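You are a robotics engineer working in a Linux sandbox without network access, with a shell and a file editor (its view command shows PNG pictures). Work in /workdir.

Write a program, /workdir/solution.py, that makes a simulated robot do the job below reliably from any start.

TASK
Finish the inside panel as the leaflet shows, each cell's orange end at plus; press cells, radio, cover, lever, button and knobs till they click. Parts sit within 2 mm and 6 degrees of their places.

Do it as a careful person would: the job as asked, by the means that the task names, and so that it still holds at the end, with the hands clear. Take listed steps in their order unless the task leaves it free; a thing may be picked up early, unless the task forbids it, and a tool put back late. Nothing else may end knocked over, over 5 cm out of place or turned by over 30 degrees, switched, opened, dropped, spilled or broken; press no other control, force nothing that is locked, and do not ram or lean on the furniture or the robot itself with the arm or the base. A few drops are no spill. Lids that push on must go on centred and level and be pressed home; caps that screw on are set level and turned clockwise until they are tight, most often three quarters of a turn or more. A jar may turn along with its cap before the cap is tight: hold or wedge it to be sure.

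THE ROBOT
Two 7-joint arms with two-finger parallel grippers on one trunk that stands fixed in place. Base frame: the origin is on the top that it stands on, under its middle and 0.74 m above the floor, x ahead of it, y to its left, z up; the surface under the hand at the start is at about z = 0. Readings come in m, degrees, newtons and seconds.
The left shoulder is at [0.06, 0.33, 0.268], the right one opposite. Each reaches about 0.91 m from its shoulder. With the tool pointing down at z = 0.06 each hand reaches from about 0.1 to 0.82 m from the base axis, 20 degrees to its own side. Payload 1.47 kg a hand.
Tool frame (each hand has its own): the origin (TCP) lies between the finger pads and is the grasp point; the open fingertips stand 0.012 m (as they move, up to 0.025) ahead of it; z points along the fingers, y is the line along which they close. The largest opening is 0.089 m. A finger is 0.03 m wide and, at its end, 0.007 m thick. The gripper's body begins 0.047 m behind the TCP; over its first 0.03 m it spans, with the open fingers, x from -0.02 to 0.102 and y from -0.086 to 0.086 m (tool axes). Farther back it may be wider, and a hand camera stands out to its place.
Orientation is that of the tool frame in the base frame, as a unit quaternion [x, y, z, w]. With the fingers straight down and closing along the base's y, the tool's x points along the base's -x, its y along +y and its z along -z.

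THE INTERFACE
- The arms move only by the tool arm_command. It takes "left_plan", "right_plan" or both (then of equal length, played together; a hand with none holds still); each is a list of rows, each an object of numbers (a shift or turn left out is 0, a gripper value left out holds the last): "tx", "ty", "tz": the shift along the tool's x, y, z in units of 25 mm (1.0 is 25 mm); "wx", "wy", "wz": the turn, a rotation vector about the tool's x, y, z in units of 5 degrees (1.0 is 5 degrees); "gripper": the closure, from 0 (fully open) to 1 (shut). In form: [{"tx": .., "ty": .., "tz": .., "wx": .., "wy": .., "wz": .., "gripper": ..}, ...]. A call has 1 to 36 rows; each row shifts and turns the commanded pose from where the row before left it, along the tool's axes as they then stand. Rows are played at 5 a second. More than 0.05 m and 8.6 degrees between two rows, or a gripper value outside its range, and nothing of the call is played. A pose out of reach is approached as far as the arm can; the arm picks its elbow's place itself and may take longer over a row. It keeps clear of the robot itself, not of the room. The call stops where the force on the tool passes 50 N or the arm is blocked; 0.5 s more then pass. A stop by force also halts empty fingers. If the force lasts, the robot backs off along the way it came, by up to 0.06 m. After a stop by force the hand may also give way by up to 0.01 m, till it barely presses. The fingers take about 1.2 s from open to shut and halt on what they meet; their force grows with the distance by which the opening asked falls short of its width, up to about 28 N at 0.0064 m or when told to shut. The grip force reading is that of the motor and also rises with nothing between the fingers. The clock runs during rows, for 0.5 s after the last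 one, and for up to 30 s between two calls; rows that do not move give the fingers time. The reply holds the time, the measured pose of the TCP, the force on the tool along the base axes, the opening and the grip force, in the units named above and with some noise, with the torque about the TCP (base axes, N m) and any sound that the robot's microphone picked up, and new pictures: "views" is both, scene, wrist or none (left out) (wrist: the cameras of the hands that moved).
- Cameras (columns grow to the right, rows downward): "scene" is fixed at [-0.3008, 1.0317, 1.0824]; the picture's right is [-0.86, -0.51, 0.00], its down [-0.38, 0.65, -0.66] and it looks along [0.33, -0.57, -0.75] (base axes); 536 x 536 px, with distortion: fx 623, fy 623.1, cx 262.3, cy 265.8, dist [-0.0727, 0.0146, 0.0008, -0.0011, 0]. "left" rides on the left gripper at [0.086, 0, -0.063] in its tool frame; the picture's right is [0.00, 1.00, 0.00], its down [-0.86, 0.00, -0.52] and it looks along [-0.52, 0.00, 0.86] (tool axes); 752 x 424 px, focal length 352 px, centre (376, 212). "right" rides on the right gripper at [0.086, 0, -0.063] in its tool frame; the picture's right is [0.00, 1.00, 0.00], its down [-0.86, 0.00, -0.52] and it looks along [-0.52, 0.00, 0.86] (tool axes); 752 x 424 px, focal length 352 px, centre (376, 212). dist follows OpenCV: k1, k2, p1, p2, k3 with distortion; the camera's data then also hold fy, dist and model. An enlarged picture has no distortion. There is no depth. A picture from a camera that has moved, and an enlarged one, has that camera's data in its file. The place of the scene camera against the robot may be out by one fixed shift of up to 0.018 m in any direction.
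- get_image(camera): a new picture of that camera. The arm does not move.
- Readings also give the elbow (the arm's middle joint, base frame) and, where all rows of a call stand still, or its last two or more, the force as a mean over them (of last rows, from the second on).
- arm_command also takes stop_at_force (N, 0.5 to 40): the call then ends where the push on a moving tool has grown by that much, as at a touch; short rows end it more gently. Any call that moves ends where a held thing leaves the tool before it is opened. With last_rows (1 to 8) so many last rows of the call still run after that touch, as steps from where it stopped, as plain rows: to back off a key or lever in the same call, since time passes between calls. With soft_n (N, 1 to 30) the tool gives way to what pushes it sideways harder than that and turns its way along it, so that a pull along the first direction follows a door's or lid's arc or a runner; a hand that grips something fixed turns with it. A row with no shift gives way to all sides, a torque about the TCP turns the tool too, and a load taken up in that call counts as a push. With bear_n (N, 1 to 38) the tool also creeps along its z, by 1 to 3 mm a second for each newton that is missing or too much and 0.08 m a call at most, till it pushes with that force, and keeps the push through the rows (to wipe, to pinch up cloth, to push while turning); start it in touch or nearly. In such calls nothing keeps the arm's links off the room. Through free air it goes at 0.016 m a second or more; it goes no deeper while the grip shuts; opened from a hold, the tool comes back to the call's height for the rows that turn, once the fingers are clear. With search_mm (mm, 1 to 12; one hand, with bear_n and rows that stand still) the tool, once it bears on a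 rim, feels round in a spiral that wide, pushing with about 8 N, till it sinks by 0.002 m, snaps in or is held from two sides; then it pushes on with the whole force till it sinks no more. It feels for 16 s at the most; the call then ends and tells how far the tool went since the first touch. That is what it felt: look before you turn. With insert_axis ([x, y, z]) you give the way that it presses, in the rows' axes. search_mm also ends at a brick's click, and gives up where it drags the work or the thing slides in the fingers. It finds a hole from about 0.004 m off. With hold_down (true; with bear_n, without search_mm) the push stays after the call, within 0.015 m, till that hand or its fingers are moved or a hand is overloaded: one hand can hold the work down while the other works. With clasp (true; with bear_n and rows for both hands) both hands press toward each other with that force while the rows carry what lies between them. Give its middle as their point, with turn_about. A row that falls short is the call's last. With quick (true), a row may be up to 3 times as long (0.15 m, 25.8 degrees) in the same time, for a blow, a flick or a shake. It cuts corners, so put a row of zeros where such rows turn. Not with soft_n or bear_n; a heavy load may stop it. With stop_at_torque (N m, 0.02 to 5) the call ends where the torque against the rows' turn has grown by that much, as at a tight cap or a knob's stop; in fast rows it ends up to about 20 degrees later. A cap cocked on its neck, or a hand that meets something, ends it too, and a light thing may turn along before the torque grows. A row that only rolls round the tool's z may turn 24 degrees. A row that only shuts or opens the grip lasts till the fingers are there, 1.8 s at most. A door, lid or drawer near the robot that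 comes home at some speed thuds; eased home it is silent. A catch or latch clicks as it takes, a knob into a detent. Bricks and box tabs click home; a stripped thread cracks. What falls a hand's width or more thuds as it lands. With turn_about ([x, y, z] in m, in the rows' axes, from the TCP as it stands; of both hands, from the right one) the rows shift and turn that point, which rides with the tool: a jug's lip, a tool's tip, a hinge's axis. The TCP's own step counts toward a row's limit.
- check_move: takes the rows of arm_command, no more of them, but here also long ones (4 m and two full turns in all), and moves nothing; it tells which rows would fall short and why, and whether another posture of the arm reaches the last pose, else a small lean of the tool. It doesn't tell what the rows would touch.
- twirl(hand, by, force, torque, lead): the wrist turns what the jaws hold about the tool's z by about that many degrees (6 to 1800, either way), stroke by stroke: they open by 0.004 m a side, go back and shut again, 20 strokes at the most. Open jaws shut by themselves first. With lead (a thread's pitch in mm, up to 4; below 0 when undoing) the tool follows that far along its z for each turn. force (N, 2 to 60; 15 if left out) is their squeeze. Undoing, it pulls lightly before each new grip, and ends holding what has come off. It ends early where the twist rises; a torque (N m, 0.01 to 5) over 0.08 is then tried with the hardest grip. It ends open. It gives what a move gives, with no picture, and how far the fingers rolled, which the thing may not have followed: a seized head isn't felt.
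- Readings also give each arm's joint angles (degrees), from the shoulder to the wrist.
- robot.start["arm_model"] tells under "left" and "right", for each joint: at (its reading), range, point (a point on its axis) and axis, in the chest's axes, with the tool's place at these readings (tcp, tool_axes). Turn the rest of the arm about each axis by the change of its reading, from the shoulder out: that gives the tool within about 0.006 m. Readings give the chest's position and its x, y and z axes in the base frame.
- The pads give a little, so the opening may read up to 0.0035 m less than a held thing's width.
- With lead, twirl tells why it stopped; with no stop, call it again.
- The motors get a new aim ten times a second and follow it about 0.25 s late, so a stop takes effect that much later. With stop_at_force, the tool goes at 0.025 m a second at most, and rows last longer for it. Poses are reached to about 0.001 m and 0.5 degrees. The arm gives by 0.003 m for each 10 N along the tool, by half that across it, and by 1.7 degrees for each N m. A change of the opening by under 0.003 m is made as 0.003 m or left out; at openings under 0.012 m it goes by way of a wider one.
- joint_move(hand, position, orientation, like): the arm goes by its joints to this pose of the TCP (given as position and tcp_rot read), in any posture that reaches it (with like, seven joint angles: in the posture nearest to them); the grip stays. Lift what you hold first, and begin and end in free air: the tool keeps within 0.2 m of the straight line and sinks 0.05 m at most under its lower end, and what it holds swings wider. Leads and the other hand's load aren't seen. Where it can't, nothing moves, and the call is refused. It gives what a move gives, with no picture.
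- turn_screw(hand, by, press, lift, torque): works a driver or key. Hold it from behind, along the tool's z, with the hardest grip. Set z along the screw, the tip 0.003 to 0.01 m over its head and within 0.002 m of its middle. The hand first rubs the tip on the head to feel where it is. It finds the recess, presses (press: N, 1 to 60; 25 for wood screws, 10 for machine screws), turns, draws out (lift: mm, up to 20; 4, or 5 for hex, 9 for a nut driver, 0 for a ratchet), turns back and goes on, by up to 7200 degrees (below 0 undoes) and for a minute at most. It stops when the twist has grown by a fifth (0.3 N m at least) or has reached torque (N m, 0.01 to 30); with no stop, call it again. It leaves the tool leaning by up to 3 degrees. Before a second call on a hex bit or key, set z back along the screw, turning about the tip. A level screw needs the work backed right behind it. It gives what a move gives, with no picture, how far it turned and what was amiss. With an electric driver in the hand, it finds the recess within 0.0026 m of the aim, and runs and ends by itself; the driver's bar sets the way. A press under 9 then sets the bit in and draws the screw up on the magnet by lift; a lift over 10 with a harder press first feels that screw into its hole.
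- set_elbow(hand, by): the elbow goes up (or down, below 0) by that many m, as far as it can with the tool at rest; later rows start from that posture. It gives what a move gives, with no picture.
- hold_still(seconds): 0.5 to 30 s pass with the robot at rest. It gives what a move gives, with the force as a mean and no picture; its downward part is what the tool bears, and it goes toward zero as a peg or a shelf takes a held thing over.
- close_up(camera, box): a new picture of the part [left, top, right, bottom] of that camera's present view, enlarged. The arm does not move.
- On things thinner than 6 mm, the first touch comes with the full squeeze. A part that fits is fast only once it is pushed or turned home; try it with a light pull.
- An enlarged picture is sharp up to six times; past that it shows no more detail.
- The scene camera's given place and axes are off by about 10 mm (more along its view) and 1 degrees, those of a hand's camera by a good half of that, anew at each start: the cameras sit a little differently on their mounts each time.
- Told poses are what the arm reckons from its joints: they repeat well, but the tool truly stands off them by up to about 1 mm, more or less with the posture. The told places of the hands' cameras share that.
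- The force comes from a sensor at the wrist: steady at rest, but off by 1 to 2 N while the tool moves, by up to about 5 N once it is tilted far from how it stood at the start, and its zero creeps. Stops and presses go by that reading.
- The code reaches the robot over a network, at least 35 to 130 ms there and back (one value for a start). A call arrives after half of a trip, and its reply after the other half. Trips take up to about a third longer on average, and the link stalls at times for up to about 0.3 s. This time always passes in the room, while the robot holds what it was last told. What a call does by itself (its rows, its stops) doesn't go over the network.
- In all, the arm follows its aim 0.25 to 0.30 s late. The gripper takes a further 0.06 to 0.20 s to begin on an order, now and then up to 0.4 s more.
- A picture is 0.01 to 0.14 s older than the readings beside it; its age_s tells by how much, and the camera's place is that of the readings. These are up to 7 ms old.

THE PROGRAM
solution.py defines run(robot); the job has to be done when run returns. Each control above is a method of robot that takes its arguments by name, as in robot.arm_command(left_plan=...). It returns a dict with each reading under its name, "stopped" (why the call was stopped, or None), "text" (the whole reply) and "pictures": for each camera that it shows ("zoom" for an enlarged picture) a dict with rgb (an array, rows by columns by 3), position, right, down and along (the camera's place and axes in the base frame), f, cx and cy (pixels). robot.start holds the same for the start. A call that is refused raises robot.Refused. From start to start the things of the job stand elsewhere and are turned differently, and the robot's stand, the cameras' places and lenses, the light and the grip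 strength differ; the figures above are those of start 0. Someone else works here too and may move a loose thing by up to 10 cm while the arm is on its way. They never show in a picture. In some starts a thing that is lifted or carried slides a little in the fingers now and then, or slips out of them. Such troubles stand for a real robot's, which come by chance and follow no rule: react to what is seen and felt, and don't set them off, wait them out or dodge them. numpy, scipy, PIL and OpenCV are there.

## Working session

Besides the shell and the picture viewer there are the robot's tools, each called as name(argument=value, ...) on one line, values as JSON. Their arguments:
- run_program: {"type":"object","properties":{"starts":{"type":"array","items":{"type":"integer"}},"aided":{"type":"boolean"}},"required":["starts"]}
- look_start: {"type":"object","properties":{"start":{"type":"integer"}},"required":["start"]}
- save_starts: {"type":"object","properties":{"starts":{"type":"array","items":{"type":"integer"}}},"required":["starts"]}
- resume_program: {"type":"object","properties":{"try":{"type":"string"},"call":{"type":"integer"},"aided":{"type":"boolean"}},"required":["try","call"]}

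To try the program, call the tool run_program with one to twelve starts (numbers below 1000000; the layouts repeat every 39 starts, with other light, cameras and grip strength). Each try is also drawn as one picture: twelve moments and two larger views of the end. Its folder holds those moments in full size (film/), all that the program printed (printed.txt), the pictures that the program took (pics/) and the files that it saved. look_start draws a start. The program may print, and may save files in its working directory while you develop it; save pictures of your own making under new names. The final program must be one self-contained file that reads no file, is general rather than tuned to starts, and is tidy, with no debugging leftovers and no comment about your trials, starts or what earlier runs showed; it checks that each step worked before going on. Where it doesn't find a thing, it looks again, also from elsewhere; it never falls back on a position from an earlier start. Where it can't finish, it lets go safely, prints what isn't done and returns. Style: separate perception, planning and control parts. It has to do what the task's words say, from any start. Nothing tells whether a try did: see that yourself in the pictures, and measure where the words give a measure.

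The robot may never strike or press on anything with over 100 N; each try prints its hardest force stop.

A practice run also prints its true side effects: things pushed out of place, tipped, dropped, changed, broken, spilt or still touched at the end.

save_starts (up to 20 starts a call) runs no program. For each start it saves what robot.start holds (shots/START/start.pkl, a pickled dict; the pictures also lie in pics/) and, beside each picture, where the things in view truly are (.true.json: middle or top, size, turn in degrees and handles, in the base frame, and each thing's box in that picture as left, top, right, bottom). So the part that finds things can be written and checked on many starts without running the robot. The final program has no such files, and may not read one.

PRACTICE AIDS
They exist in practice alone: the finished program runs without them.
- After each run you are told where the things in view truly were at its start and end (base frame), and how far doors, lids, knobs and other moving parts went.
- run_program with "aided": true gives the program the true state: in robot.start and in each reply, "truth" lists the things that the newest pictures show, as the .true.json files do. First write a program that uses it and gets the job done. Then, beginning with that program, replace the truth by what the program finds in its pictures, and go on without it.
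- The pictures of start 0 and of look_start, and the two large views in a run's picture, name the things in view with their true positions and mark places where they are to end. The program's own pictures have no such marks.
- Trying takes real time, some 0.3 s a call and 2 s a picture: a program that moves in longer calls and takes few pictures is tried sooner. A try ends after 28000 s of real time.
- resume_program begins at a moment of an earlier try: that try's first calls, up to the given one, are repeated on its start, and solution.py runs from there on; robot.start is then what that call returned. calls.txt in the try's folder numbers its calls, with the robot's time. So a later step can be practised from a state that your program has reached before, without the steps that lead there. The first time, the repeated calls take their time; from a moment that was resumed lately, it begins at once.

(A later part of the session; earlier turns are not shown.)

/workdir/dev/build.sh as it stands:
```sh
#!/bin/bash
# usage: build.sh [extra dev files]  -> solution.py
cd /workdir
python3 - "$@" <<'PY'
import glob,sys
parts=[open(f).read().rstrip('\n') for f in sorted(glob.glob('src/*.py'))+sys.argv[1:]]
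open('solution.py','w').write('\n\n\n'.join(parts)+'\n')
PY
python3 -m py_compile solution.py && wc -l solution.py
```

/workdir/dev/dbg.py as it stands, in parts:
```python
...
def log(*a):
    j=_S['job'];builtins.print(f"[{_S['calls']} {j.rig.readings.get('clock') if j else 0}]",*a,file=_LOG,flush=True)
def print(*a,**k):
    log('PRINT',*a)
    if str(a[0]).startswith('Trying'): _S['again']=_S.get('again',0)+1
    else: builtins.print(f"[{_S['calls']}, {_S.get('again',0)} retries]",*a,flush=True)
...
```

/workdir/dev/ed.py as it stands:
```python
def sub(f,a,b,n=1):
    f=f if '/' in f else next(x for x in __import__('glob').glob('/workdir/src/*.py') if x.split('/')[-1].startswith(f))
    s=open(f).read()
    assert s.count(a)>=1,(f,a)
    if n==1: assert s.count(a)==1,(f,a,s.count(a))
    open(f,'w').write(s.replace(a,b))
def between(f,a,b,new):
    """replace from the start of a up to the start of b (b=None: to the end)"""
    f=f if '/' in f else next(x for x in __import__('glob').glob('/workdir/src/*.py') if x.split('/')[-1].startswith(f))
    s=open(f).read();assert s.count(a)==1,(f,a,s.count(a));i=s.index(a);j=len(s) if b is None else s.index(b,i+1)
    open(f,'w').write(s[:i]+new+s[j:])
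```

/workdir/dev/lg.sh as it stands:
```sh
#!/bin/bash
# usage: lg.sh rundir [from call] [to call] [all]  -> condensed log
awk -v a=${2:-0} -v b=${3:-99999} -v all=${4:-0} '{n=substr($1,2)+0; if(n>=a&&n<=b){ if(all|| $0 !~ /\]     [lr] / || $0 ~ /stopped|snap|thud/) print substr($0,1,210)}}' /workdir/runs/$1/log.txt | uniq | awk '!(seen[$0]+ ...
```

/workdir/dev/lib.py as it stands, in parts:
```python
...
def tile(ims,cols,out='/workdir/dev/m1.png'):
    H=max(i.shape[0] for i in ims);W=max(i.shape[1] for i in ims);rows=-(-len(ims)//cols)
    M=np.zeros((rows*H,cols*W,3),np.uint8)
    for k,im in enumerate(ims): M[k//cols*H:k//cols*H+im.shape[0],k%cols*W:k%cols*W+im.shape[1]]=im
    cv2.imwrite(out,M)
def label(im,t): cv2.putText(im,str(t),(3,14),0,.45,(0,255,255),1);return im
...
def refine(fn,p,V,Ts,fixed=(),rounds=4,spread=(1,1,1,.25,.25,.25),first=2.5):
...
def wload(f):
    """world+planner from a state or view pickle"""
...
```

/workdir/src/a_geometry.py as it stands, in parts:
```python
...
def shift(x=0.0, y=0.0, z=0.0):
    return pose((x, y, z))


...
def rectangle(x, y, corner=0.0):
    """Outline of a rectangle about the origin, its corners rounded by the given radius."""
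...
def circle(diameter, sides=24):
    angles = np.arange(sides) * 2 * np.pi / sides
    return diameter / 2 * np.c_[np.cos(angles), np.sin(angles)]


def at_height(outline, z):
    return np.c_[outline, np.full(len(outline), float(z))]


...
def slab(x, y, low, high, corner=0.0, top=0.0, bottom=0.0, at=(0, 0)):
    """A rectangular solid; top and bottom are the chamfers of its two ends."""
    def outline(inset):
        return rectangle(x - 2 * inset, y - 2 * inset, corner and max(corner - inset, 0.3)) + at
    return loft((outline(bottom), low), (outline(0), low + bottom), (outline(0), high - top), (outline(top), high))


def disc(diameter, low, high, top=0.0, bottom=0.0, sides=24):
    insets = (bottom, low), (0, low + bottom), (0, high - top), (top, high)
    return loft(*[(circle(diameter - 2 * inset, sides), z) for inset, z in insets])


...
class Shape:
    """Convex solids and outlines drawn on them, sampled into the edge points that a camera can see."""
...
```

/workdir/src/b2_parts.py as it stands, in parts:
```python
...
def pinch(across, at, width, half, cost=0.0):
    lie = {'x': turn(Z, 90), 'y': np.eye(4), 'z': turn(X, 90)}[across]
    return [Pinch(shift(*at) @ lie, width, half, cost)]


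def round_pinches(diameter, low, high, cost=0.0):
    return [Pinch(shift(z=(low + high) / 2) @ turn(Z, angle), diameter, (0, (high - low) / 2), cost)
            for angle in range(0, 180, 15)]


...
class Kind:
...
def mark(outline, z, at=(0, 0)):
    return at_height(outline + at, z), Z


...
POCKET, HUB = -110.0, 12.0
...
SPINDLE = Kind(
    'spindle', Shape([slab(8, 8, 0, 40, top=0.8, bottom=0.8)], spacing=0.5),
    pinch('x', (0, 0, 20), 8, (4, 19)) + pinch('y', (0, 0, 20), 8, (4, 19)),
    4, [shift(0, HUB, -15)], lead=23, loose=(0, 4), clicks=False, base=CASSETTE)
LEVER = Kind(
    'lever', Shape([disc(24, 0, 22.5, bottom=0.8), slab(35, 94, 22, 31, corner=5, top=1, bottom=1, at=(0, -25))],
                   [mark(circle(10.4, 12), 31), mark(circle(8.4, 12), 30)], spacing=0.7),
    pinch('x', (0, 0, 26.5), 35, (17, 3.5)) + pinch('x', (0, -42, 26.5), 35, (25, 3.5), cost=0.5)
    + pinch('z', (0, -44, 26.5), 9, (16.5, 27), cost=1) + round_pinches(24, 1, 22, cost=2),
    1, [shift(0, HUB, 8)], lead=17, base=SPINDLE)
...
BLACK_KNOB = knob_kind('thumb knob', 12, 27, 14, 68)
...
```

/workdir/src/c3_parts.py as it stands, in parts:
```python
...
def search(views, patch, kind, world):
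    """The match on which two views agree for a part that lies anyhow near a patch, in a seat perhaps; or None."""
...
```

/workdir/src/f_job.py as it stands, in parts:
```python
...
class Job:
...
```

```bash
cd /workdir && dev/lg.sh 040_start252 379 388 1 | cut -c1-200; grep "l grip 1.00" runs/040_start252/log.txt | sed -n 1,40p | cut -c1-110; dev/lg.sh 040_start252 540 720 | grep -v "plan_look\|look round\|ADVANCE\|socket\|lowered\|plan_press" | cut -c1-170 | tail -45; sed -n 1,139p src/b2_parts.py
```

```text
[379 717.6]   search 16s [210.5 707.7   0. ] [16.6 94.3] lever -> (0.75, array([215.2, 716. ,  15.3]), 180, None)
[379 717.6]   plan_take 3s left cost 17.6 tilt 0 w 24.0 open 38 short 0.0 grip [ 0.   0.  -7.9  0.   0.   0. ]
[380 738.8]     l grip 0.57 p [181.1 724.  179.5] e [-0.1 -0.6  0.1] gap 38.5 F [ 0.1 -0.2 -0.2]   
[381 741.4]     l joint_move p [236.3 702.8  98.8] e [-0.3 -0.   0.1] gap 38.5 F [ 0.3 -0.1 -0.4]   
[383 741.4]   confirm lever [ 1.   0.3  0.3  0.1 -0.1  0. ] 0.91 [216.2 716.3  15.6]
[384 743.2]     l rows3  p [236.8 703.   75.4] e [-0.6  0.   0.4] gap 38.5 F [ 0.2 -0.3 -0.3]   
[385 745.6]     l rows9 stop_at_force=6 p [237.5 702.9  39.4] e [ 0.1 -0.2  0.4] gap 38.5 F [ 0.  -0.3 -0.2]   
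[386 747.0]     l grip 1.00 p [237.4 702.9  39.4] e [-0.  -0.2  0.4] gap 25.5 F [ 0.2 -0.2 -0.3]   
[387 748.0]     l grip 0.57 p [237.4 702.9  39.3] e [-0.  -0.2  0.3] gap 38.0 F [ 0.  -0.3 -0.3]   
[388 750.3]     l rows8  p [237.3 702.8 123.9] e [-0.1 -0.2 -0.1] gap 38.0 F [ 0.2 -0.1 -0.5]   
[388 750.3] PRINT Trying again: the fingers missed the lever.
[388 750.3] ADVANCE lever
[239 446.3]     l grip 1.00 p [ 246.1 -234.5   29.1] e [ 0.4 -0.6  0.3] gap 14.0 F [ 0.   0.  -0.4]   
[250 461.7]     l grip 1.00 p [228.7  57.2 116.1] e [ 0.2 -0.1  0. ] gap 0.0 F [ 0.  -0.1 -0.5]   
[313 597.0]     l grip 1.00 p [101.6 600.4  52.2] e [-0.2 -0.5 -0.1] gap 8.0 F [ 0.  -0.3 -0.4]   
[340 650.1]     l grip 1.00 p [172.2 690.3  41. ] e [-0.1 -0.7 -0.1] gap 34.8 F [ 0.  -0.2 -0.6]   
[363 701.2]     l grip 1.00 p [169.4 637.6  42.9] e [-0.2  0.   0.1] gap 0.0 F [ 0.3  0.  -0.4]   
[386 747.0]     l grip 1.00 p [237.4 702.9  39.4] e [-0.  -0.2  0.4] gap 25.5 F [ 0.2 -0.2 -0.3]   
[400 786.5]     l grip 1.00 p [236.3 703.5  38.6] e [-0.3 -0.  -0.2] gap 25.5 F [ 0.1 -0.2  0.1]   
[415 827.7]     l grip 1.00 p [235.4 704.2  39. ] e [-0.1  0.1  0.3] gap 25.5 F [ 0.1  0.1 -0.1]   
[429 867.3]     l grip 1.00 p [235.6 704.9  38.8] e [ 0.1  0.  -0. ] gap 25.5 F [0.3 0.  0. ]   
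[443 907.2]     l grip 1.00 p [235.7 705.2  39. ] e [0.5 0.1 0.2] gap 25.5 F [ 0.3  0.1 -0.2]   
[457 944.1]     l grip 1.00 p [234.9 705.3  38.5] e [ 0.  -0.3 -0.2] gap 25.5 F [ 0.1 -0.1 -0.1]   
[471 985.0]     l grip 1.00 p [235.1 705.9  39. ] e [0.1 0.4 0.2] gap 25.5 F [ 0.3 -0.2 -0.3]   
[485 1024.4]     l grip 1.00 p [235.  706.2  39.5] e [0.  0.3 0.7] gap 25.5 F [ 0.9 -0.1  1.5]   
[511 1107.2]     l grip 1.00 p [234.7 706.1  38.8] e [-0.4  0.3 -0.1] gap 25.5 F [ 0.4 -0.4 -0.3]   
[526 1147.2]     l grip 1.00 p [234.8 705.8  39.1] e [-0.2  0.2  0.2] gap 25.5 F [ 0.1 -0.6 -0.1]   
[541 1187.9]     l grip 1.00 p [234.7 706.3  38.5] e [-0.4  0.5 -0.2] gap 25.5 F [-0.1 -0.3 -0.4]   
[556 1227.6]     l grip 1.00 p [236.2 706.3  39. ] e [0.  0.2 0.2] gap 25.5 F [ 0.4 -0.3 -0.4]   
[570 1265.7]     l grip 1.00 p [235.3 707.   38.6] e [-0.1  0.3 -0.2] gap 25.5 F [ 0.3 -0.6  0. ]   
[585 1305.2]     l grip 1.00 p [235.5 707.7  39.3] e [0.  0.5 0.5] gap 25.5 F [ 0.4 -0.8  0.7]   
[600 1345.5]     l grip 1.00 p [199.3 729.1  25.4] e [ 0.4 -0.5  0.2] gap 34.8 F [ 0.3 -0.2 -0.7]   
[648 1456.7]     l grip 1.00 p [407.3 540.4  32.6] e [-0.3  0.2 -0.1] gap 20.5 F [ 0.4 -0.2 -0.6]   
[670 1514.5]     l grip 1.00 p [141.8 213.9  38.7] e [ 0.1 -0.2 -0. ] gap 7.5 F [ 0.7 -0.6 -0.4]   
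[695 1565.8]     l grip 1.00 p [392.1 380.8  42. ] e [-0.3 -0.2  0. ] gap 8.0 F [ 0.8 -0.6 -0.2]   
[709 1591.8]     l grip 1.00 p [234.  268.1 122.9] e [-0.1  0.1 -0.3] gap 0.0 F [ 0.7 -0.9 -0.5]   
[593 1316.9]   search 17s [214.1 720.    0. ] [35. 94.] lever -> (0.85, array([214. , 720.6,  15.4]), 180, None)
[593 1316.9]   plan_take 3s left cost 17.8 tilt 0 w 35.0 open 49 short 0.0 grip [  0.  -42.    5.7   0.    0.   90. ]
[597 1339.3]   confirm lever [-0.4  0.4  0.  -0.  -0.2 -0. ] 0.92 [213.7 721.   15.4]
[602 1347.7]   in hand lever [ 0.2  0.3 -0.   0.2  0.1  0.2] sup 0.58 0.74
[602 1347.7]   plan_put 0s None
[602 1347.7]   plan_exchange 4s ('left cost 0.0 tilt 83 w 34.8 open 43 short 0.0 grip [  0.2 -41.6   5.5  -0.4  -0.4  89.9]', 'right cost 0.0 tilt 89 w 35.0 open 43 short
[609 1370.2]   in hand lever [-0.1  0.2  0.5 -0.1  0.3  0.3] sup 0.65 0.73
[615 1380.5]   in hand lever [-0.1  0.3  0.2 -0.1 -0.1 -0.1] sup 0.68 0.82
[615 1380.5]   plan_put 0s right cost 3.3 tilt 15 w 34.8 open 39 short 0 grip [   0.1   -2.7   35.8 -119.   119.2   15.4]
[622 1396.3]   in hand lever [-0.1 -0.2 -0.   0.2 -0.1  0.1] sup 0.68 0.76
[624 1402.8]     r rows16 stop_at_force=6 p [220.2 209.   80.2] e [0. 0. 0.] gap 34.8 F [-0.1 -0.1  1.3] stopped in row 16   
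[633 1419.3]     r rows9 stop_at_force=14 p [220.6 212.7  99.7] e [0. 0. 0.] gap 0.0 F [-0.1 -0.5  2. ] stopped in row 9 (  
[634 1421.8]     r rows8 stop_at_force=28 p [220.6 212.6  98.5] e [0. 0. 0.] gap 0.0 F [-0.2 -0.1  1.5] stopped in row 8 ( snap 
[635 1423.6]   pressed; clicks 1
[641 1436.7]   recognise 8s [408. 540.] [24. 24.] ['thumb knob', 'button', 'privacy knob'] -> ('button', 0.88, False, array([407.7, 540.1,   7.3]), 0, None)
[641 1436.7]   plan_take 1s left cost 12.1 tilt 0 w 20.6 open 35 short 0.0 grip [  -0.    -0.    32.5 -142.8 -109.6   -0. ]
[645 1450.8]   confirm button [-0.1  0.   0.2 -0.1  0.   0.6] 0.95 [407.6 540.1   7.5]
[650 1458.9]   in hand button [-0.8 -0.4  0.2 -0.1  0.1  0.1] sup 0.9 0.9
[650 1458.9]   plan_put 0s left cost 3.5 tilt 0 w 20.5 open 24 short 0 grip [   0.3    0.9   32.6 -142.7 -109.5    0.2]
[654 1465.8]   in hand button [ 0.1 -0.  -0.2  0.3  0.1  0.1] sup 0.88 0.89
[656 1470.2]     l rows9 stop_at_force=6 p [219.2 212.3 106.8] e [0. 0. 0.] gap 20.5 F [ 0.6 -0.4 -0.6] stopped in row 5 (  
[657 1473.8]     l rows4 bear_n=6 search_mm=3.5 p [219.1 212.4 101. ] e [0. 0. 0.] gap 20.5 F [ 0.2 -0.4  0.3] stopped in row 4 (left hand): it sank and bears again, or i
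[658 1475.6]     l rows6 stop_at_force=18 p [219.3 212.9  99.8] e [0. 0. 0.] gap 20.5 F [-0.5  0.8 -1.9] stopped in row 6 ( snap 
[660 1478.6]   plan_take 8s left cost 25.2 tilt 0 w 8.2 open 22 short 0.0 grip [ -0.    0.   38.6   0.  180.    0. ]
[667 1508.5]   confirm privacy knob [ 1.3  0.7  0.1  0.2  0.1 -0.7] 0.89 [141.5 214.2  13.2]
[672 1516.5]   in hand privacy knob [ 0.2 -0.  -0.6 -0.2  0.3  1.3] sup 0.73 0.78
[672 1516.5]   plan_put 0s left cost 9.6 tilt 0 w 7.5 open 12 short 0 grip [ -0.2   0.1  38.   -1.9 179.8  -0.2]
[678 1525.1]   in hand privacy knob [ 1.4  0.   0.9 -0.1 -1.3  0.2] sup 0.68 0.78
[680 1529.2]     l rows11 stop_at_force=6 p [218.8 316.5  72.9] e [0. 0. 0.] gap 7.5 F [ 0.8 -1.  -0.1] stopped in row 5 (  
[681 1532.4]     l rows4 bear_n=6 search_mm=3.5 p [218.6 316.7  66.6] e [0. 0. 0.] gap 7.5 F [ 0.7 -0.9  0.6] stopped in row 4 (left hand): it sank and bears again, or is
[682 1534.2]     l rows6 stop_at_force=18 p [218.6 316.6  65.6] e [0. 0. 0.] gap 7.5 F [ 0.6 -0.3 -0.3] stopped in row 6 ( snap 
[688 1544.4]   recognise 5s [386. 383.] [28. 30.] ['thumb knob'] -> ('thumb knob', 0.83, False, array([386.3, 381.9,  13.1]), 0, None)
[688 1544.4]   plan_take 1s left cost 11.6 tilt 15 w 8.2 open 22 short 0.0 grip [ -6.    0.   41.9 178.5   0.   23.5]
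[692 1559.5]   confirm thumb knob [ 0.3  0.4 -0.1 -0.  -0.1  0.5] 0.93 [386.6 382.3  13. ]
[697 1568.0]   in hand thumb knob [ 0.3 -0.  -0.1  0.2 -0.3  0.9] sup 0.61 0.84
[697 1568.0]   plan_put 0s left cost 4.3 tilt 16 w 8.0 open 12 short 0 grip [ -6.2   0.3  41.7 177.9   1.1  24.3]
[702 1578.0]   in hand thumb knob [ 0.2 -0.  -0.3  0.1 -0.2 -0. ] sup 0.61 0.82
[704 1582.3]     l rows11 stop_at_force=6 p [226.4 268.3  75.6] e [0. 0. 0.] gap 8.0 F [ 0.6 -0.7  0. ] stopped in row 5 (  
[705 1585.5]     l rows4 bear_n=6 search_mm=3.5 p [225.7 268.2  69.4] e [0. 0. 0.] gap 8.0 F [ 0.3 -0.7  0.5] stopped in row 4 (left hand): it sank and bears again, or is
[706 1587.3]     l rows7 stop_at_force=18 p [226.  268.1  69.3] e [0. 0. 0.] gap 8.0 F [-0.2 -0.5  1.7] stopped in row 6 (  
[713 1600.7]     l rows10 stop_at_force=14 p [219.5 268.4  77.6] e [0. 0. 0.] gap 0.0 F [ 0.6 -1.   1.1] stopped in row 9 (  
[714 1602.7]     l rows8 stop_at_force=28 p [219.6 268.4  76.5] e [0. 0. 0.] gap 0.0 F [ 0.8 -1.   1. ] stopped in row 7 ( snap 
[715 1604.5]   pressed; clicks 1
[715 1604.5] PRINT All parts are fitted.
[717 1610.4] PRINT end clock 1610.4 cpu 510 wall 1562
# ======================================================================================
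# Models: the parts, the housing and the furniture
#
# A part's frame has its origin at the foot of the axis along which it goes in, and is parallel to the
# housing's frame once the part is home. That lies in the middle of the housing's top, y toward the knobs.
# ======================================================================================

# Tests on a view's colour: (blue over red, want of green, brightness), all in logarithms.
HUES = {
    'blue': lambda colour: colour[..., 0] > 0.45,
    'red': lambda colour: (colour[..., 0] < -0.6) & (colour[..., 1] > 0.45),
    'yellow': lambda colour: (colour[..., 0] < -0.6) & (colour[..., 1] < 0.45),
}


@dataclass
class Pinch:
    """Two opposite faces that the pads can take: a frame between them with its y across, and their half sizes."""
    frame: np.ndarray
    width: float
    half: tuple
    cost: float = 0.0
    leans: tuple = tuple(range(0, 360, 15))     # the directions from which the fingers may come


def pinch(across, at, width, half, cost=0.0):
    lie = {'x': turn(Z, 90), 'y': np.eye(4), 'z': turn(X, 90)}[across]
    return [Pinch(shift(*at) @ lie, width, half, cost)]


def round_pinches(diameter, low, high, cost=0.0):
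    return [Pinch(shift(z=(low + high) / 2) @ turn(Z, angle), diameter, (0, (high - low) / 2), cost)
            for angle in range(0, 180, 15)]


@dataclass
class Badge:
    """A mark that tells the ends of a part apart."""
    points: np.ndarray
    hue: str                    # None for print
    flip: np.ndarray            # turns the part end for end
    facing: np.ndarray          # the line along which it is seen best


@dataclass(eq=False)
class Kind:
    name: str
    shape: Shape
    pinches: list
    order: int                  # in how many positions about its axis it looks the same
    seats: list                 # where it ends in the housing's frame
    lead: float                 # how far above its seat it first meets its socket
    loose: tuple = (0,)         # how far above its seat the fingers may let it go
    clicks: bool = True
    bite: float = 3.0           # how far the pads must reach onto its faces
    axis: np.ndarray = field(default_factory=lambda: Z)
    hue: str = None
    badge: Badge = None
    base: 'Kind' = None         # the part that forms its socket, where the housing doesn't

    @property
    def turns(self):
        return np.array([turn(self.axis, 360 * k / self.order) for k in range(self.order)])

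    def upright(self, T):
        """The same pose with a part that can roll rolled until its z points highest."""
        return T @ turn(X, -np.degrees(np.arctan2(T[2, 1], T[2, 2]))) if self.axis is X else T

    def probes(self):
        """Points on its edges, enough to tell what it touches."""
        return np.r_[self.shape.points[::7], self.shape.corners]

    def filling(self):
        points = lattice(self.shape.low + 0.3, self.shape.high - 0.3, max(1.2, self.shape.radius / 22))
        return points[self.shape.distance(points) < 0]


def mark(outline, z, at=(0, 0)):
    return at_height(outline + at, z), Z


def carrier_shape():
    solids = [slab(58, 90, 0, 3, bottom=0.8)] + [slab(3, 90, 2.8, 20.5, top=0.6, at=(x, 0)) for x in (27.5, -27.5)]
    solids += [slab(24, 3, 2.8, 8.5, top=0.7, at=(0, y + side)) for y in CELL_ROWS for side in (9, -9)]
    return Shape(solids, [mark(rectangle(3, 6.6), 3.3, (-16.5, y)) for y in CELL_ROWS], spacing=0.8)


def knob_kind(name, blade, diameter, shoulder, y, hue=None):
    shape = Shape([slab(blade, 4, 0, 9.5, bottom=0.6), disc(diameter, 9, shoulder, top=1, bottom=0.8),
                   slab(diameter - 0.4, 8.2, shoulder - 0.5, 26, corner=2.2, top=1)], spacing=0.5)
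    fin = (0, 0, (shoulder + 25) / 2), (25 - shoulder) / 2
    pinches = (pinch('y', fin[0], 8.2, (diameter / 2 - 2.5, fin[1]))
               + pinch('x', fin[0], diameter - 0.4, (2, fin[1]), cost=3)
               + pinch('y', (0, 0, 5), 4, (blade / 2, 4), cost=2) + pinch('x', (0, 0, 5), blade, (2, 4), cost=2)
               + round_pinches(diameter, 9.8, shoulder - 1, cost=2))
    return Kind(name, shape, pinches, 2, [shift(0, y, -9)], lead=9, loose=(0, 2), hue=hue)


CELL_ROWS = (32.25, 10.75, -10.75, -32.25)
POCKET, HUB = -110.0, 12.0
LYING = turn(Y, 90)

RADIO = Kind(
    'radio', Shape([slab(28, 10, 0, 25, bottom=0.8)], spacing=0.5),
    pinch('y', (0, 0, 13), 10, (14, 12)) + pinch('x', (0, 0, 13), 28, (5, 12), cost=0.5)
    + pinch('z', (0, 0, 12.5), 25, (13, 4.2), cost=1),
    2, [shift(0, -40, -15)], lead=15, loose=(0, 3), hue='blue',
    badge=Badge(lattice((-9, -2, 25.1), (9, 2, 25.1), 0.4), None, shift(z=25) @ turn(Y, 180), Z))
CARRIER = Kind(
    'carrier', carrier_shape(),
    pinch('x', (0, 0, 10.5), 58, (45, 9.5))
    + pinch('x', (27.5, 0, 14), 3, (45, 6), cost=3) + pinch('x', (-27.5, 0, 14), 3, (45, 6), cost=3),
    1, [shift(0, POCKET, -15)], lead=15, loose=(0, 2, 4), clicks=False,
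    badge=Badge(np.concatenate([lattice((16, y - 2, 3.4), (20, y + 2, 3.4), 0.8) for y in CELL_ROWS]
                               + [lattice((26.8, -40, 20.7), (28.2, 40, 20.7), 1.4)]), 'red', turn(Z, 180), Y))
CELL = Kind(
    'cell', Shape([carry(LYING, solid) for solid in (disc(14.26, -25, 10, bottom=0.7), disc(14.26, 10, 24.1, top=0.7),
                                                     disc(5, 21, 25, sides=12))], spacing=0.6),
    [Pinch(turn(X, roll), 14.26, (23.5, 0), abs(roll) / 15, tuple(range(135, 226, 5)))
     for roll in (0, 15, -15, 30, -30)],
    24, [shift(0, POCKET + y, -4.9) for y in CELL_ROWS], lead=17, loose=(7, 9, 11, 13), bite=1.2, axis=X,
    hue='yellow', base=CARRIER,
    badge=Badge(carry(LYING, disc(14.5, 13, 22, top=0.1, bottom=0.1)), 'yellow', turn(Z, 180), Y))
COVER = Kind(
    'cover', Shape([slab(66, 100, 0, 9, corner=5, top=1), slab(32, 12, 8.5, 17.7, corner=2, top=0.8)], spacing=0.8),
    pinch('y', (0, 0, 13), 12, (14, 4)) + pinch('x', (0, 0, 13), 32, (4, 4), cost=1)
    + pinch('x', (0, 0, 4), 66, (45, 4), cost=1),
    2, [shift(0, POCKET, 0)], lead=6)
CASSETTE = Kind(
    'cassette', Shape([disc(32, 0, 9.9, top=0.2, bottom=0.5), slab(40, 6, 0, 9.9), disc(22, 9.5, 18, top=1)],
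                      [mark(rectangle(10.35, 10.35), 18), mark(rectangle(8.5, 8.5), 17)], spacing=0.5),
    round_pinches(22, 10, 17) + round_pinches(32, 0.5, 9.7, cost=1),
    2, [shift(0, HUB, -10)], lead=10, loose=(0, 3), clicks=False, hue='yellow')
SPINDLE = Kind(
    'spindle', Shape([slab(8, 8, 0, 40, top=0.8, bottom=0.8)], spacing=0.5),
    pinch('x', (0, 0, 20), 8, (4, 19)) + pinch('y', (0, 0, 20), 8, (4, 19)),
    4, [shift(0, HUB, -15)], lead=23, loose=(0, 4), clicks=False, base=CASSETTE)
```

```bash
cd /workdir && python3 - <<'E'
exec(open('dev/lib.py').read())
d='runs/040_start252/'
fs=[glob.glob(d+p)[0] for p in('v0383_pre*.jpg','v0397_pre*.jpg','v0412_pre*.jpg','v0393_sea1*.jpg')]
ims=[label(cv2.imread(n),n[-25:]) for n in fs]
tile(ims,2)
E
```

```text
(no output)
```

View /workdir/dev/m1.png

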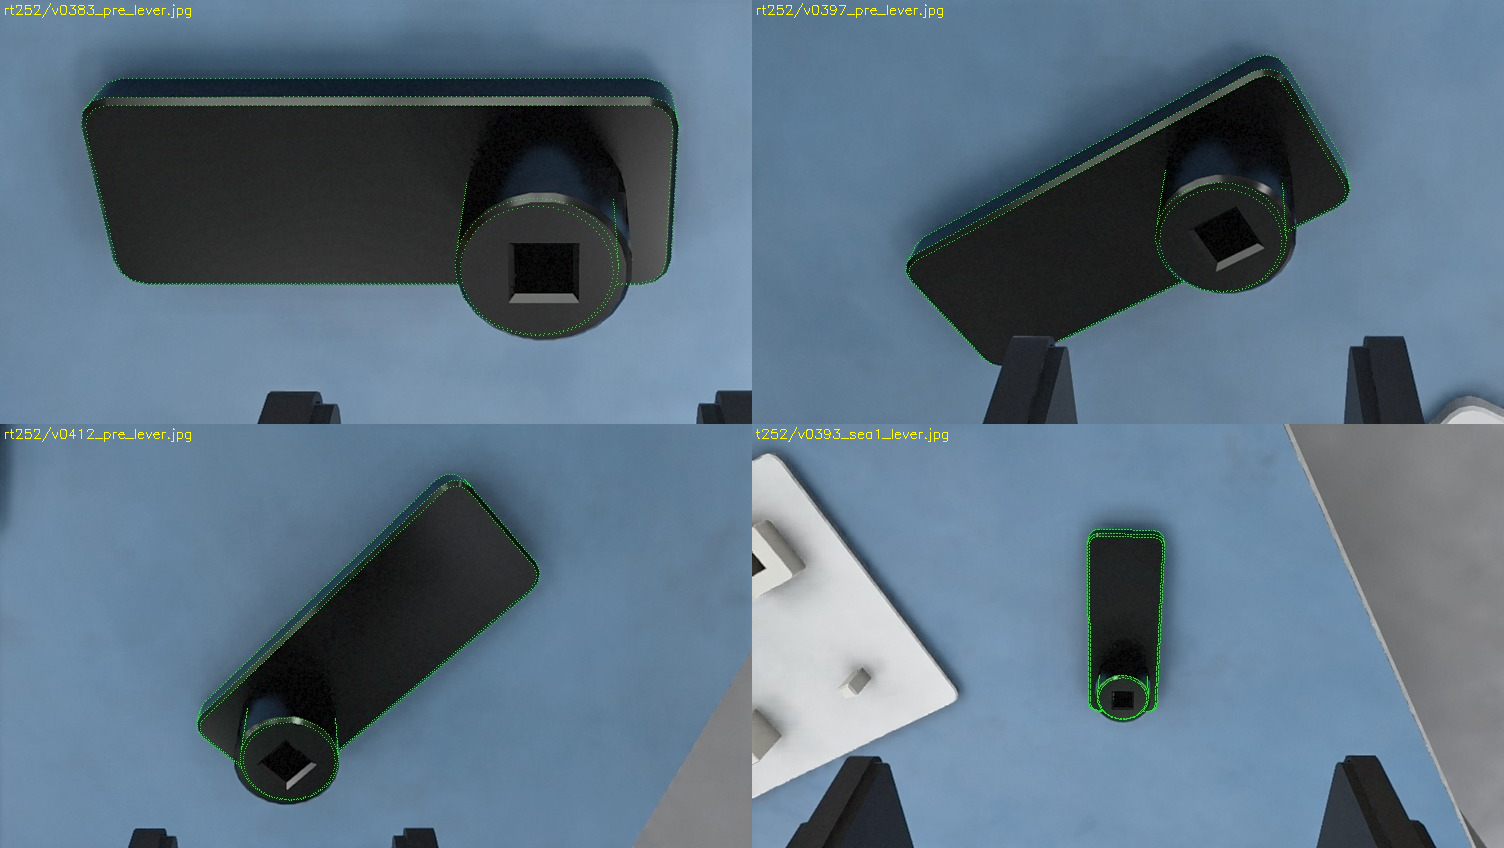

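```bash
cd /workdir && cat > dev/t_hub.py <<'E'
exec(open('/workdir/dev/lib.py').read())
V=[];Ts=[]
for f in sorted(glob.glob('runs/040_start252/v0[345]*_pre_lever.pkl'))[2:10]:
    W,P,v,d=wload(f);V.append(v);Ts.append(d['items'][0][1])
def fn(p): return Shape([disc(p['d'],p['z0'],22.5,bottom=p['c']),slab(p['w'],p['l'],p['z1'],31,corner=5,top=1,bottom=1,at=(0,p['y']))],[(at_height(rectangle(p['s'],p['s']),p['z0']),-Z)],spacing=.7)
ims=refine(fn,dict(d=26,z0=0,c=.8,w=35,l=94,z1=22,y=-25,s=10.35),V,Ts,fixed=('w','l'),rounds=3)
tile(ims[:4],2)
E
OMP_NUM_THREADS=1 python3 dev/t_hub.py | cut -c1-200; python3 - <<'E'
import glob,re,collections
D=collections.defaultdict(list)
for f in glob.glob('/workdir/runs/*/log.txt'):
    kind=None;w=None
    for l in open(f,errors='ignore'):
        if 'ADVANCE' in l: kind=l.split('ADVANCE')[1].strip();w=None
        m=re.search(r'plan_take.* w ([\d.]+)',l)
        if m: w=float(m.group(1))
        if 'plan_exchange' in l:
            ws=re.findall(r' w ([\d.]+)',l);w=float(ws[1]) if len(ws)>1 else None
        m=re.search(r'grip 1.00 .* gap ([\d.]+)',l)
        if m and w: D[kind,w].append(float(m.group(1)));w=None
import numpy as np
for k in sorted(D): 
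    a=np.array(D[k]);print(k,len(a),np.median(a),'off',sorted(a[abs(a-k[1]+.3)>1.0].tolist())[:8])
E
```

```text
{'d': 26.0, 'z0': 0.0, 'c': 0.92, 'w': 35, 'l': 94, 'z1': 22.0, 'y': -26.0, 's': 10.35} 0.63
    [[238.3, 702.5, 31.3, -157.2, -87.4, -0.3], [237.4, 702.9, 30.7, -157.3, -87.4, -0.5], [235.4, 703.4, 32.3, -156.6, -87.5, 0.0], [236.5, 704.4, 30.8, -157.0, -87.9, 0.6], [236.2, 704.6, 30.8, -156
('button', 8.0) 5 8.0 off []
('button', 20.6) 81 20.5 off [0.0, 0.0, 0.0, 0.0]
('carrier', 3.0) 1 3.2 off []
('carrier', 58.0) 65 58.0 off [2.7, 2.9]
('cassette', 22.0) 58 21.6 off [0.0, 0.0, 0.0]
('cassette', 32.0) 1 31.7 off []
('cell', 14.3) 231 14.0 off [12.3, 12.7, 12.7]
('cover', 12.0) 59 11.6 off []
('cover', 66.0) 1 66.0 off []
('lever', 9.0) 4 0.0 off [0.0, 0.0, 0.0, 0.0]
('lever', 24.0) 17 25.5 off [0.0, 0.0, 0.0, 25.5, 25.5, 25.5, 25.5, 25.5]
('lever', 35.0) 58 34.8 off [0.0, 0.0, 0.0, 0.0]
('privacy knob', 4.0) 1 4.1 off []
('privacy knob', 8.0) 1 8.1 off []
('privacy knob', 8.2) 46 7.6 off []
('privacy knob', 22.6) 4 22.75 off []
('radio', 10.0) 65 10.0 off [0.0, 0.0]
('radio', 28.0) 66 28.1 off []
('spindle', 8.0) 52 8.0 off []
('thumb knob', 4.0) 1 3.9 off []
('thumb knob', 8.2) 52 8.0 off [0.0]
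('thumb knob', 12.0) 2 12.0 off []
('thumb knob', 27.0) 1 26.8 off []
```

View /workdir/dev/m1.png

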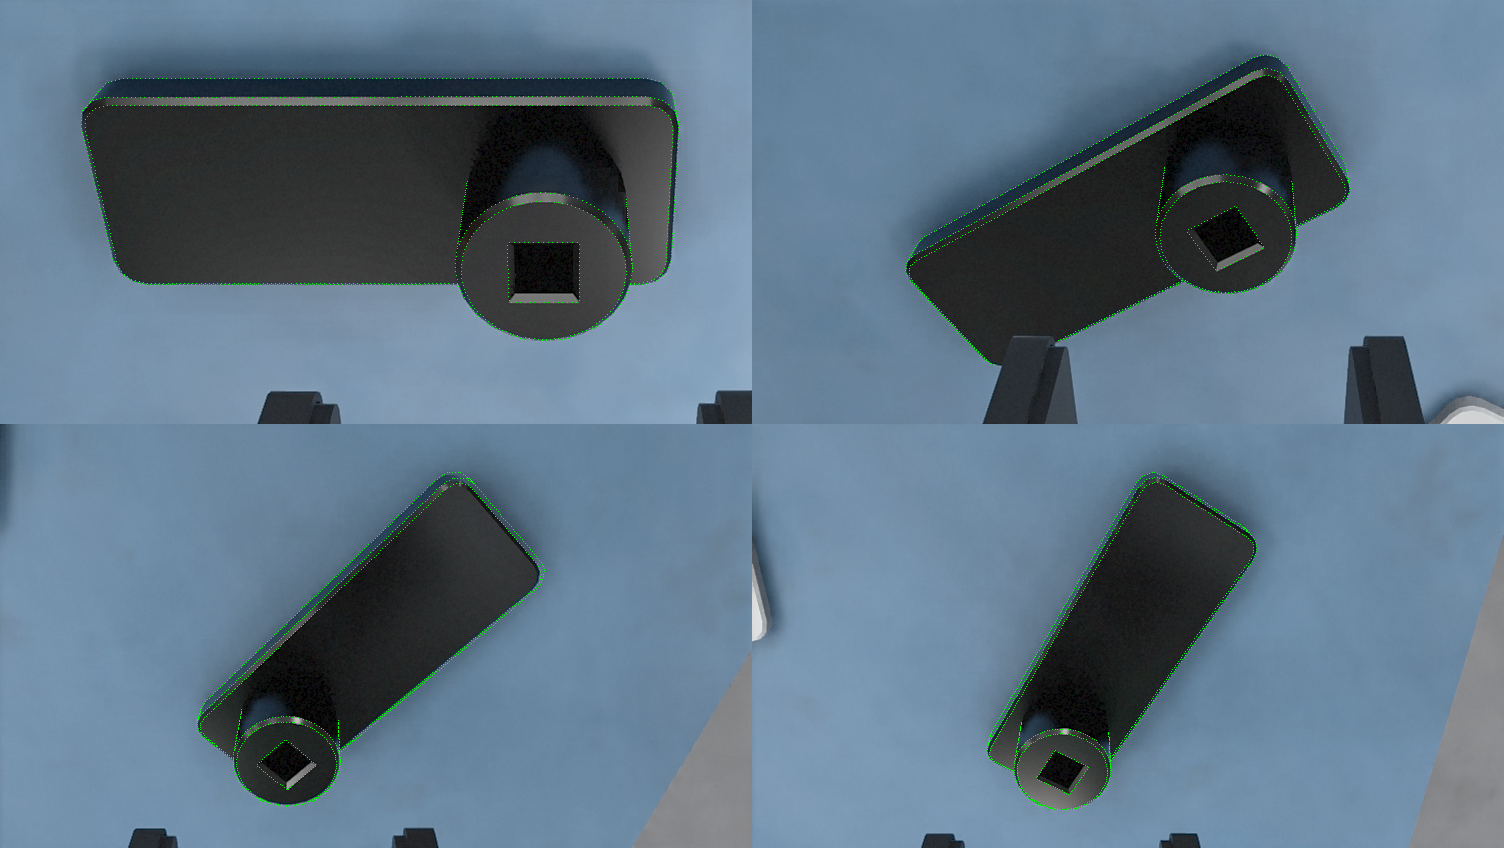

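```bash
cd /workdir && cat > dev/t_hub2.py <<'E'
exec(open('/workdir/dev/lib.py').read())
V=[];Ts=[]
for f in sorted(glob.glob('runs/03[38]_start*/v0*_pre_lever.pkl'))[:10]:
    W,P,v,d=wload(f)
    if d['items'][0][1][2,2]>.8: V.append(v);Ts.append(d['items'][0][1])
def fn(p): return Shape([disc(26,0,22.5,bottom=.9),slab(p['w'],p['l'],22,31,corner=5,top=1,bottom=1,at=(0,-26))],[mark(circle(p['a'],12),31,(0,p['y'])),mark(circle(p['b'],12),30,(0,p['y']))],spacing=.7)
Ts=[T@shift(y=1) for T in Ts]
ims=refine(fn,dict(w=35,l=94,y=-.5,a=10.4,b=8.4),V,Ts,fixed=('w',),rounds=3)
tile(ims[:4],2)
E
OMP_NUM_THREADS=1 python3 dev/t_hub2.py | cut -c1-200; grep -l "plan_take.* w 9.0" runs/*/log.txt; grep -h -A9 "plan_take.* w 9.0" runs/*/log.txt | grep -v joint_move | cut -c1-150 | head -40
```

```text
{'w': 35, 'l': 94.0, 'y': 0.0, 'a': 10.65, 'b': 8.66} 0.61
    [[399.3, 558.6, 3.5, 13.6, -19.1, -109.0], [377.8, 414.1, 4.6, 19.4, 3.0, 17.4], [370.5, 344.5, 4.8, 22.1, 11.9, -35.8], [299.4, 544.3, 8.3, 14.5, -17.8, -99.9], [396.4, -45.9, 3.3, 14.2, 17.6, 10
runs/032_start188/log.txt
[724 2773.8]   plan_take 4s left cost 19.8 tilt 21 w 9.0 open 23 short 0.0 grip [ 28.  -51.5  26.5 -75.7 -58.1  58.1]
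[725 2805.8]     l grip 0.74 p [286.  338.5 199.9] e [ 0.5  0.6 -0.2] gap 23.1 F [0.1 0.3 0.7]   
[728 2808.6]   confirm lever [ 1.5  0.3 -3.   0.5 -1.1 -0.2] 0.57 [278.6 285.9  32.8]
[728 2808.6] PRINT Trying again: the lever lies a little otherwise than it seemed.
[728 2808.6] ADVANCE lever
[728 2808.6]   plan_take 4s left cost 19.8 tilt 21 w 9.0 open 23 short 0.0 grip [ 28.  -51.5  26.5 -75.7 -58.1  58.1]
[730 2808.6]   confirm lever [-0.3 -0.2 -1.9 -0.1 -1.   0. ] 0.55 [278.3 285.7  30.9]
[731 2815.1]     l rows4  p [281.7 249.7  94.1] e [-0.1  0.5 -0.1] gap 23.1 F [0.2 0.1 0.7]   
[732 2817.6]     l rows9 stop_at_force=6 p [274.  259.5  60.5] e [0.1 0.6 0.1] gap 23.1 F [0.2 0.5 1. ]   
[733 2819.0]     l grip 1.00 p [274.  259.5  60.5] e [0.1 0.6 0.1] gap 0.0 F [0.2 0.5 1. ]   
[734 2820.3]     l grip 0.74 p [274.  259.5  60.4] e [ 0.1  0.6 -0. ] gap 22.9 F [0.2 0.5 1. ]   
[735 2822.8]     l rows9  p [286.7 243.  142.4] e [-0.4  0.3  0.7] gap 22.9 F [0.3 0.4 0.7]   
[735 2822.8] PRINT Trying again: the fingers missed the lever.
[735 2822.8] ADVANCE lever
[735 2822.8]   plan_look 1s left cost 5.3 tilt 20 w 88.8 open 89 short 0.0 grip [ 282.5  277.3  182.6  -81.  -140.4  -14.3]
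--
[856 3422.8]   plan_take 4s left cost 19.7 tilt 21 w 9.0 open 23 short 0.0 grip [ 28.  -51.5  26.5  61.5 -80.2 -80.2]
[857 3454.6]     l grip 0.74 p [285.4 337.6 200.1] e [-0.1 -0.3  0. ] gap 22.9 F [0.7 0.5 0.6]   
[860 3457.1]   confirm lever [ 1.1 -0.1  0.7  0.3  0.4 -0.1] 0.63 [278.3 282.9  36.6]
[861 3459.1]     l rows3  p [284.1 245.8  99.4] e [-0.6 -0.8 -0.4] gap 22.9 F [0.9 0.9 0.4]   
[862 3461.6]     l rows9 stop_at_force=6 p [275.  256.1  66.3] e [-0.3 -0.1 -0.1] gap 22.9 F [0.5 0.4 0.5]   
[863 3463.2]     l grip 1.00 p [274.9 256.   66.3] e [-0.4 -0.2 -0.1] gap 0.0 F [0.4 0.5 0.4]   
[864 3464.5]     l grip 0.74 p [274.9 256.   66.2] e [-0.4 -0.2 -0.2] gap 22.9 F [0.4 0.4 0.4]   
[865 3467.0]     l rows9  p [290.5 240.  147. ] e [-0.5 -0.2 -0. ] gap 22.9 F [0.5 0.4 0.5]   
[865 3467.0] PRINT Trying again: the fingers missed the lever.
--
[870 3472.6]   plan_take 5s left cost 20.3 tilt 10 w 9.0 open 23 short 0.0 grip [ 32.3 -44.   26.5 -69.3 -69.3  69.3]
[871 3504.6]     l grip 0.74 p [344.8 321.1 268.8] e [-0.1 -0.7 -0.5] gap 22.9 F [0.9 0.4 0.4]   
[874 3507.8]   confirm lever [-1.7 -0.9  2.1 -0.2 -1.5  0.1] 0.69 [256.9 264.7  44.7]
[875 3509.6]     l rows3  p [277.4 283.3 111. ] e [-0.3 -0.4  0.3] gap 22.9 F [1.3 0.3 0.6]   
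[876 3512.1]     l rows9 stop_at_force=6 p [272.6 283.6  74.7] e [ 0.1 -0.1 -0.3] gap 22.9 F [0.9 0.3 0.6]   
[877 3513.5]     l grip 1.00 p [272.6 283.6  74.8] e [ 0.1 -0.1 -0.2] gap 0.0 F [1.  0.5 0.6]   
[878 3515.0]     l grip 0.74 p [272.7 283.6  74.7] e [ 0.2 -0.1 -0.3] gap 22.9 F [0.9 0.3 0.5]   
[879 3517.5]     l rows9  p [280.9 283.2 159.3] e [-0.2 -0.5 -0.1] gap 22.9 F [1.  0.2 0.6]   
[879 3517.5] PRINT Trying again: the fingers missed the lever.
--
[948 3875.3]   plan_take 6s left cost 20.6 tilt 5 w 9.0 open 23 short 0.0 grip [ 32.3 -44.   26.5 -69.3 -69.3  69.3]
[949 3907.3]     l grip 0.74 p [280.6 275.6 182.6] e [-0.4 -0.7  0. ] gap 23.1 F [1.  0.3 0.7]   
[952 3912.6]   confirm lever [ 0.8  0.9  1.6  0.5  1.  -0.1] 0.82 [253.5 255.4  50.4]
[953 3914.5]     l rows3  p [272.1 273.4 117.2] e [-0.1 -0.1 -0. ] gap 23.1 F [1.  0.2 0.7]   
```

View /workdir/dev/m1.png

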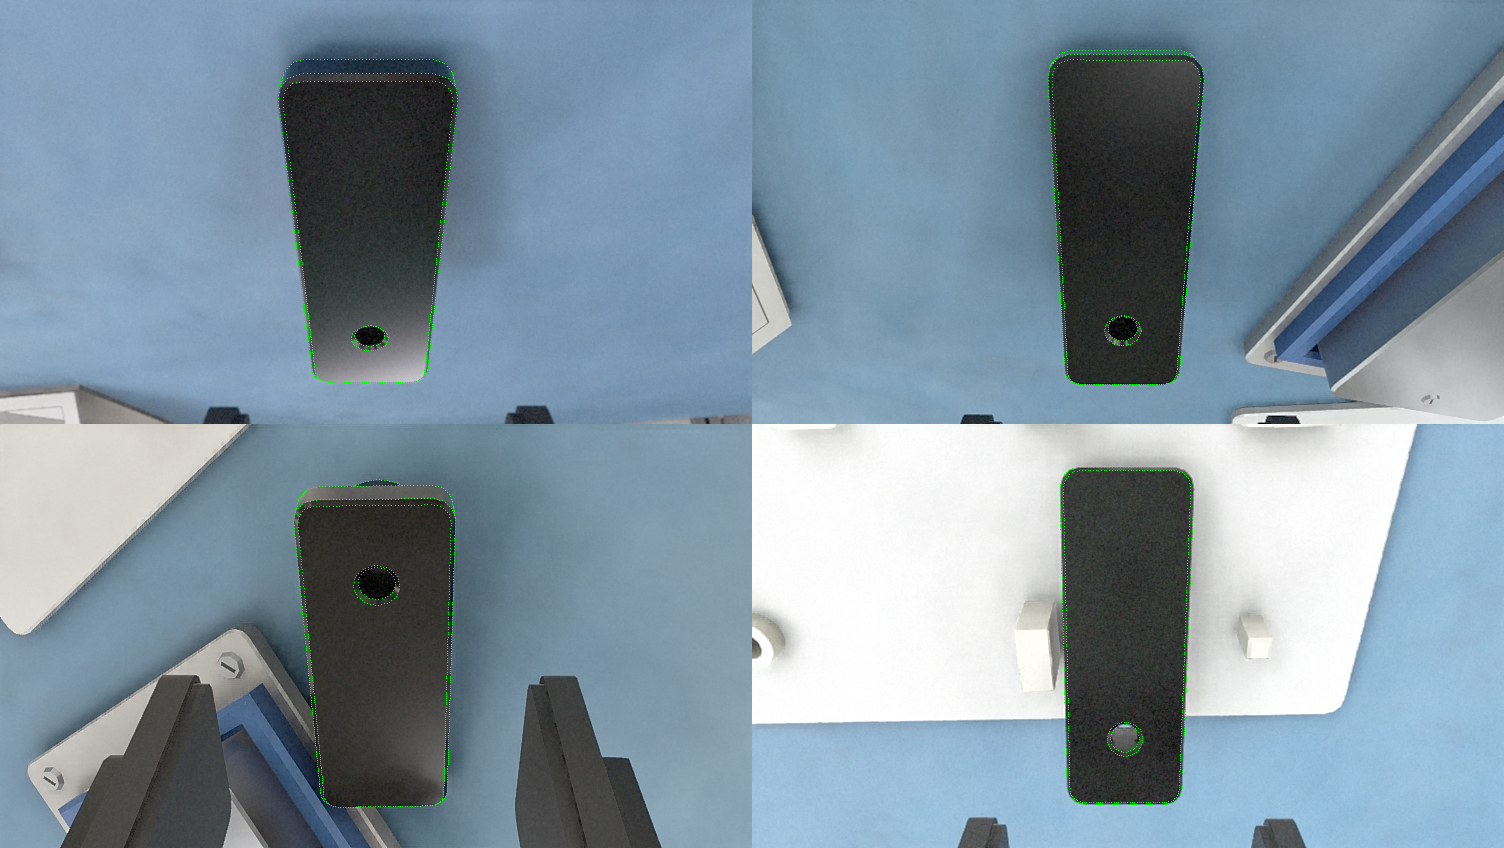

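```bash
cd /workdir && python3 - <<'E'
exec(open('/workdir/dev/ed.py').read())
between('b2',"LEVER = Kind(","BUTTON = Kind(","""LEVER = Kind(
    'lever', Shape([disc(26, 0, 22.5, bottom=0.9), slab(35, 94, 22, 31, corner=5, top=1, bottom=1, at=(0, -26))],
                   [mark(circle(10.6, 12), 31), mark(circle(8.6, 12), 30), (at_height(rectangle(10.35, 10.35), 0), -Z)],
                   spacing=0.7),
    pinch('x', (0, 0, 26.5), 35, (16, 3.5)) + pinch('x', (0, -43, 26.5), 35, (25, 3.5), cost=0.5)
    + pinch('z', (0, -45, 26.5), 9, (16.5, 27), cost=1) + round_pinches(25.8, 1, 22, cost=2),
    1, [shift(0, HUB, 8)], lead=17, base=SPINDLE)
""")
E
awk 'length>120' src/*.py; cat > dev/force_push.py <<'E'
_fetch=Job.fetch
def _f(s,kind,place):
    s.CRAMPED=0 if kind in (LEVER,BLACK_KNOB) and s.pushes==0 else 30
    return _fetch(s,kind,place)
Job.fetch=_f
E
echo /workdir/runs/038_start264/s0300.pkl > dev/resume.txt; dev/build.sh dev/dbg.py dev/force_push.py
```

```text
2858 solution.py
```

resume_program(try="038_start264", call=300)

```text
start 264: the program ran to its end; ended at 933 s after 146 calls; force stops 0; side effects: none; picture: runs/041_start264/film.png
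truly, at the start (base frame, m): cell carrier middle [0.376, -0.306, 0.011], turned 156.0 degrees; return spring cassette middle [0.213, 0.193, 0.009], turned 63.0 degrees; lever spindle middle [0.351, 0.257, 0.025], turned -91.0 degrees; radio module middle [0.383, -0.125, 0.005], turned 94.0 degrees; alkaline cell middle [0.27, -0.401, 0.012], turned -106.0 degrees; alkaline cell middle [0.256, -0.447, 0.012], turned 74.0 degrees; alkaline cell middle [0.243, -0.493, 0.012], turned 74.0 degrees; alkaline cell middle [0.23, -0.539, 0.012], turned -106.0 degrees; cell cover middle [0.415, -0.526, 0.009], turned -35.0 degrees; paddle lever middle [0.048, 0.217, 0.01], turned -143.0 degrees; lever button middle [0.365, 0.012, 0.007], turned 116.0 degrees; thumb turn knob middle [0.106, -0.136, 0.013], turned -178.0 degrees; privacy turn knob middle [0.184, -0.123, 0.012], turned -90.0 degrees; inside panel leaflet middle [0.582, -0.168, 0.133], turned -89.0 degrees; inside panel housing middle [0.27, -0.15, 0.022], turned -90.0 degrees; lever parts board middle [0.385, 0.181, 0.013], turned -91.0 degrees
truly, at the end (base frame, m): return spring cassette middle [0.27, -0.137, 0.034], turned -90.0 degrees; cell cover middle [0.27, -0.26, 0.044], turned 90.0 degrees; paddle lever middle [0.271, -0.164, 0.059], turned -89.0 degrees; lever button middle [0.27, -0.138, 0.075], turned -74.0 degrees; thumb turn knob middle [0.27, -0.082, 0.039], turned 90.0 degrees; privacy turn knob middle [0.27, -0.034, 0.039], turned -90.0 degrees
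[443, 0 retries] All parts are fitted.
[446, 0 retries] end clock 932.7 cpu 127 wall 476
```

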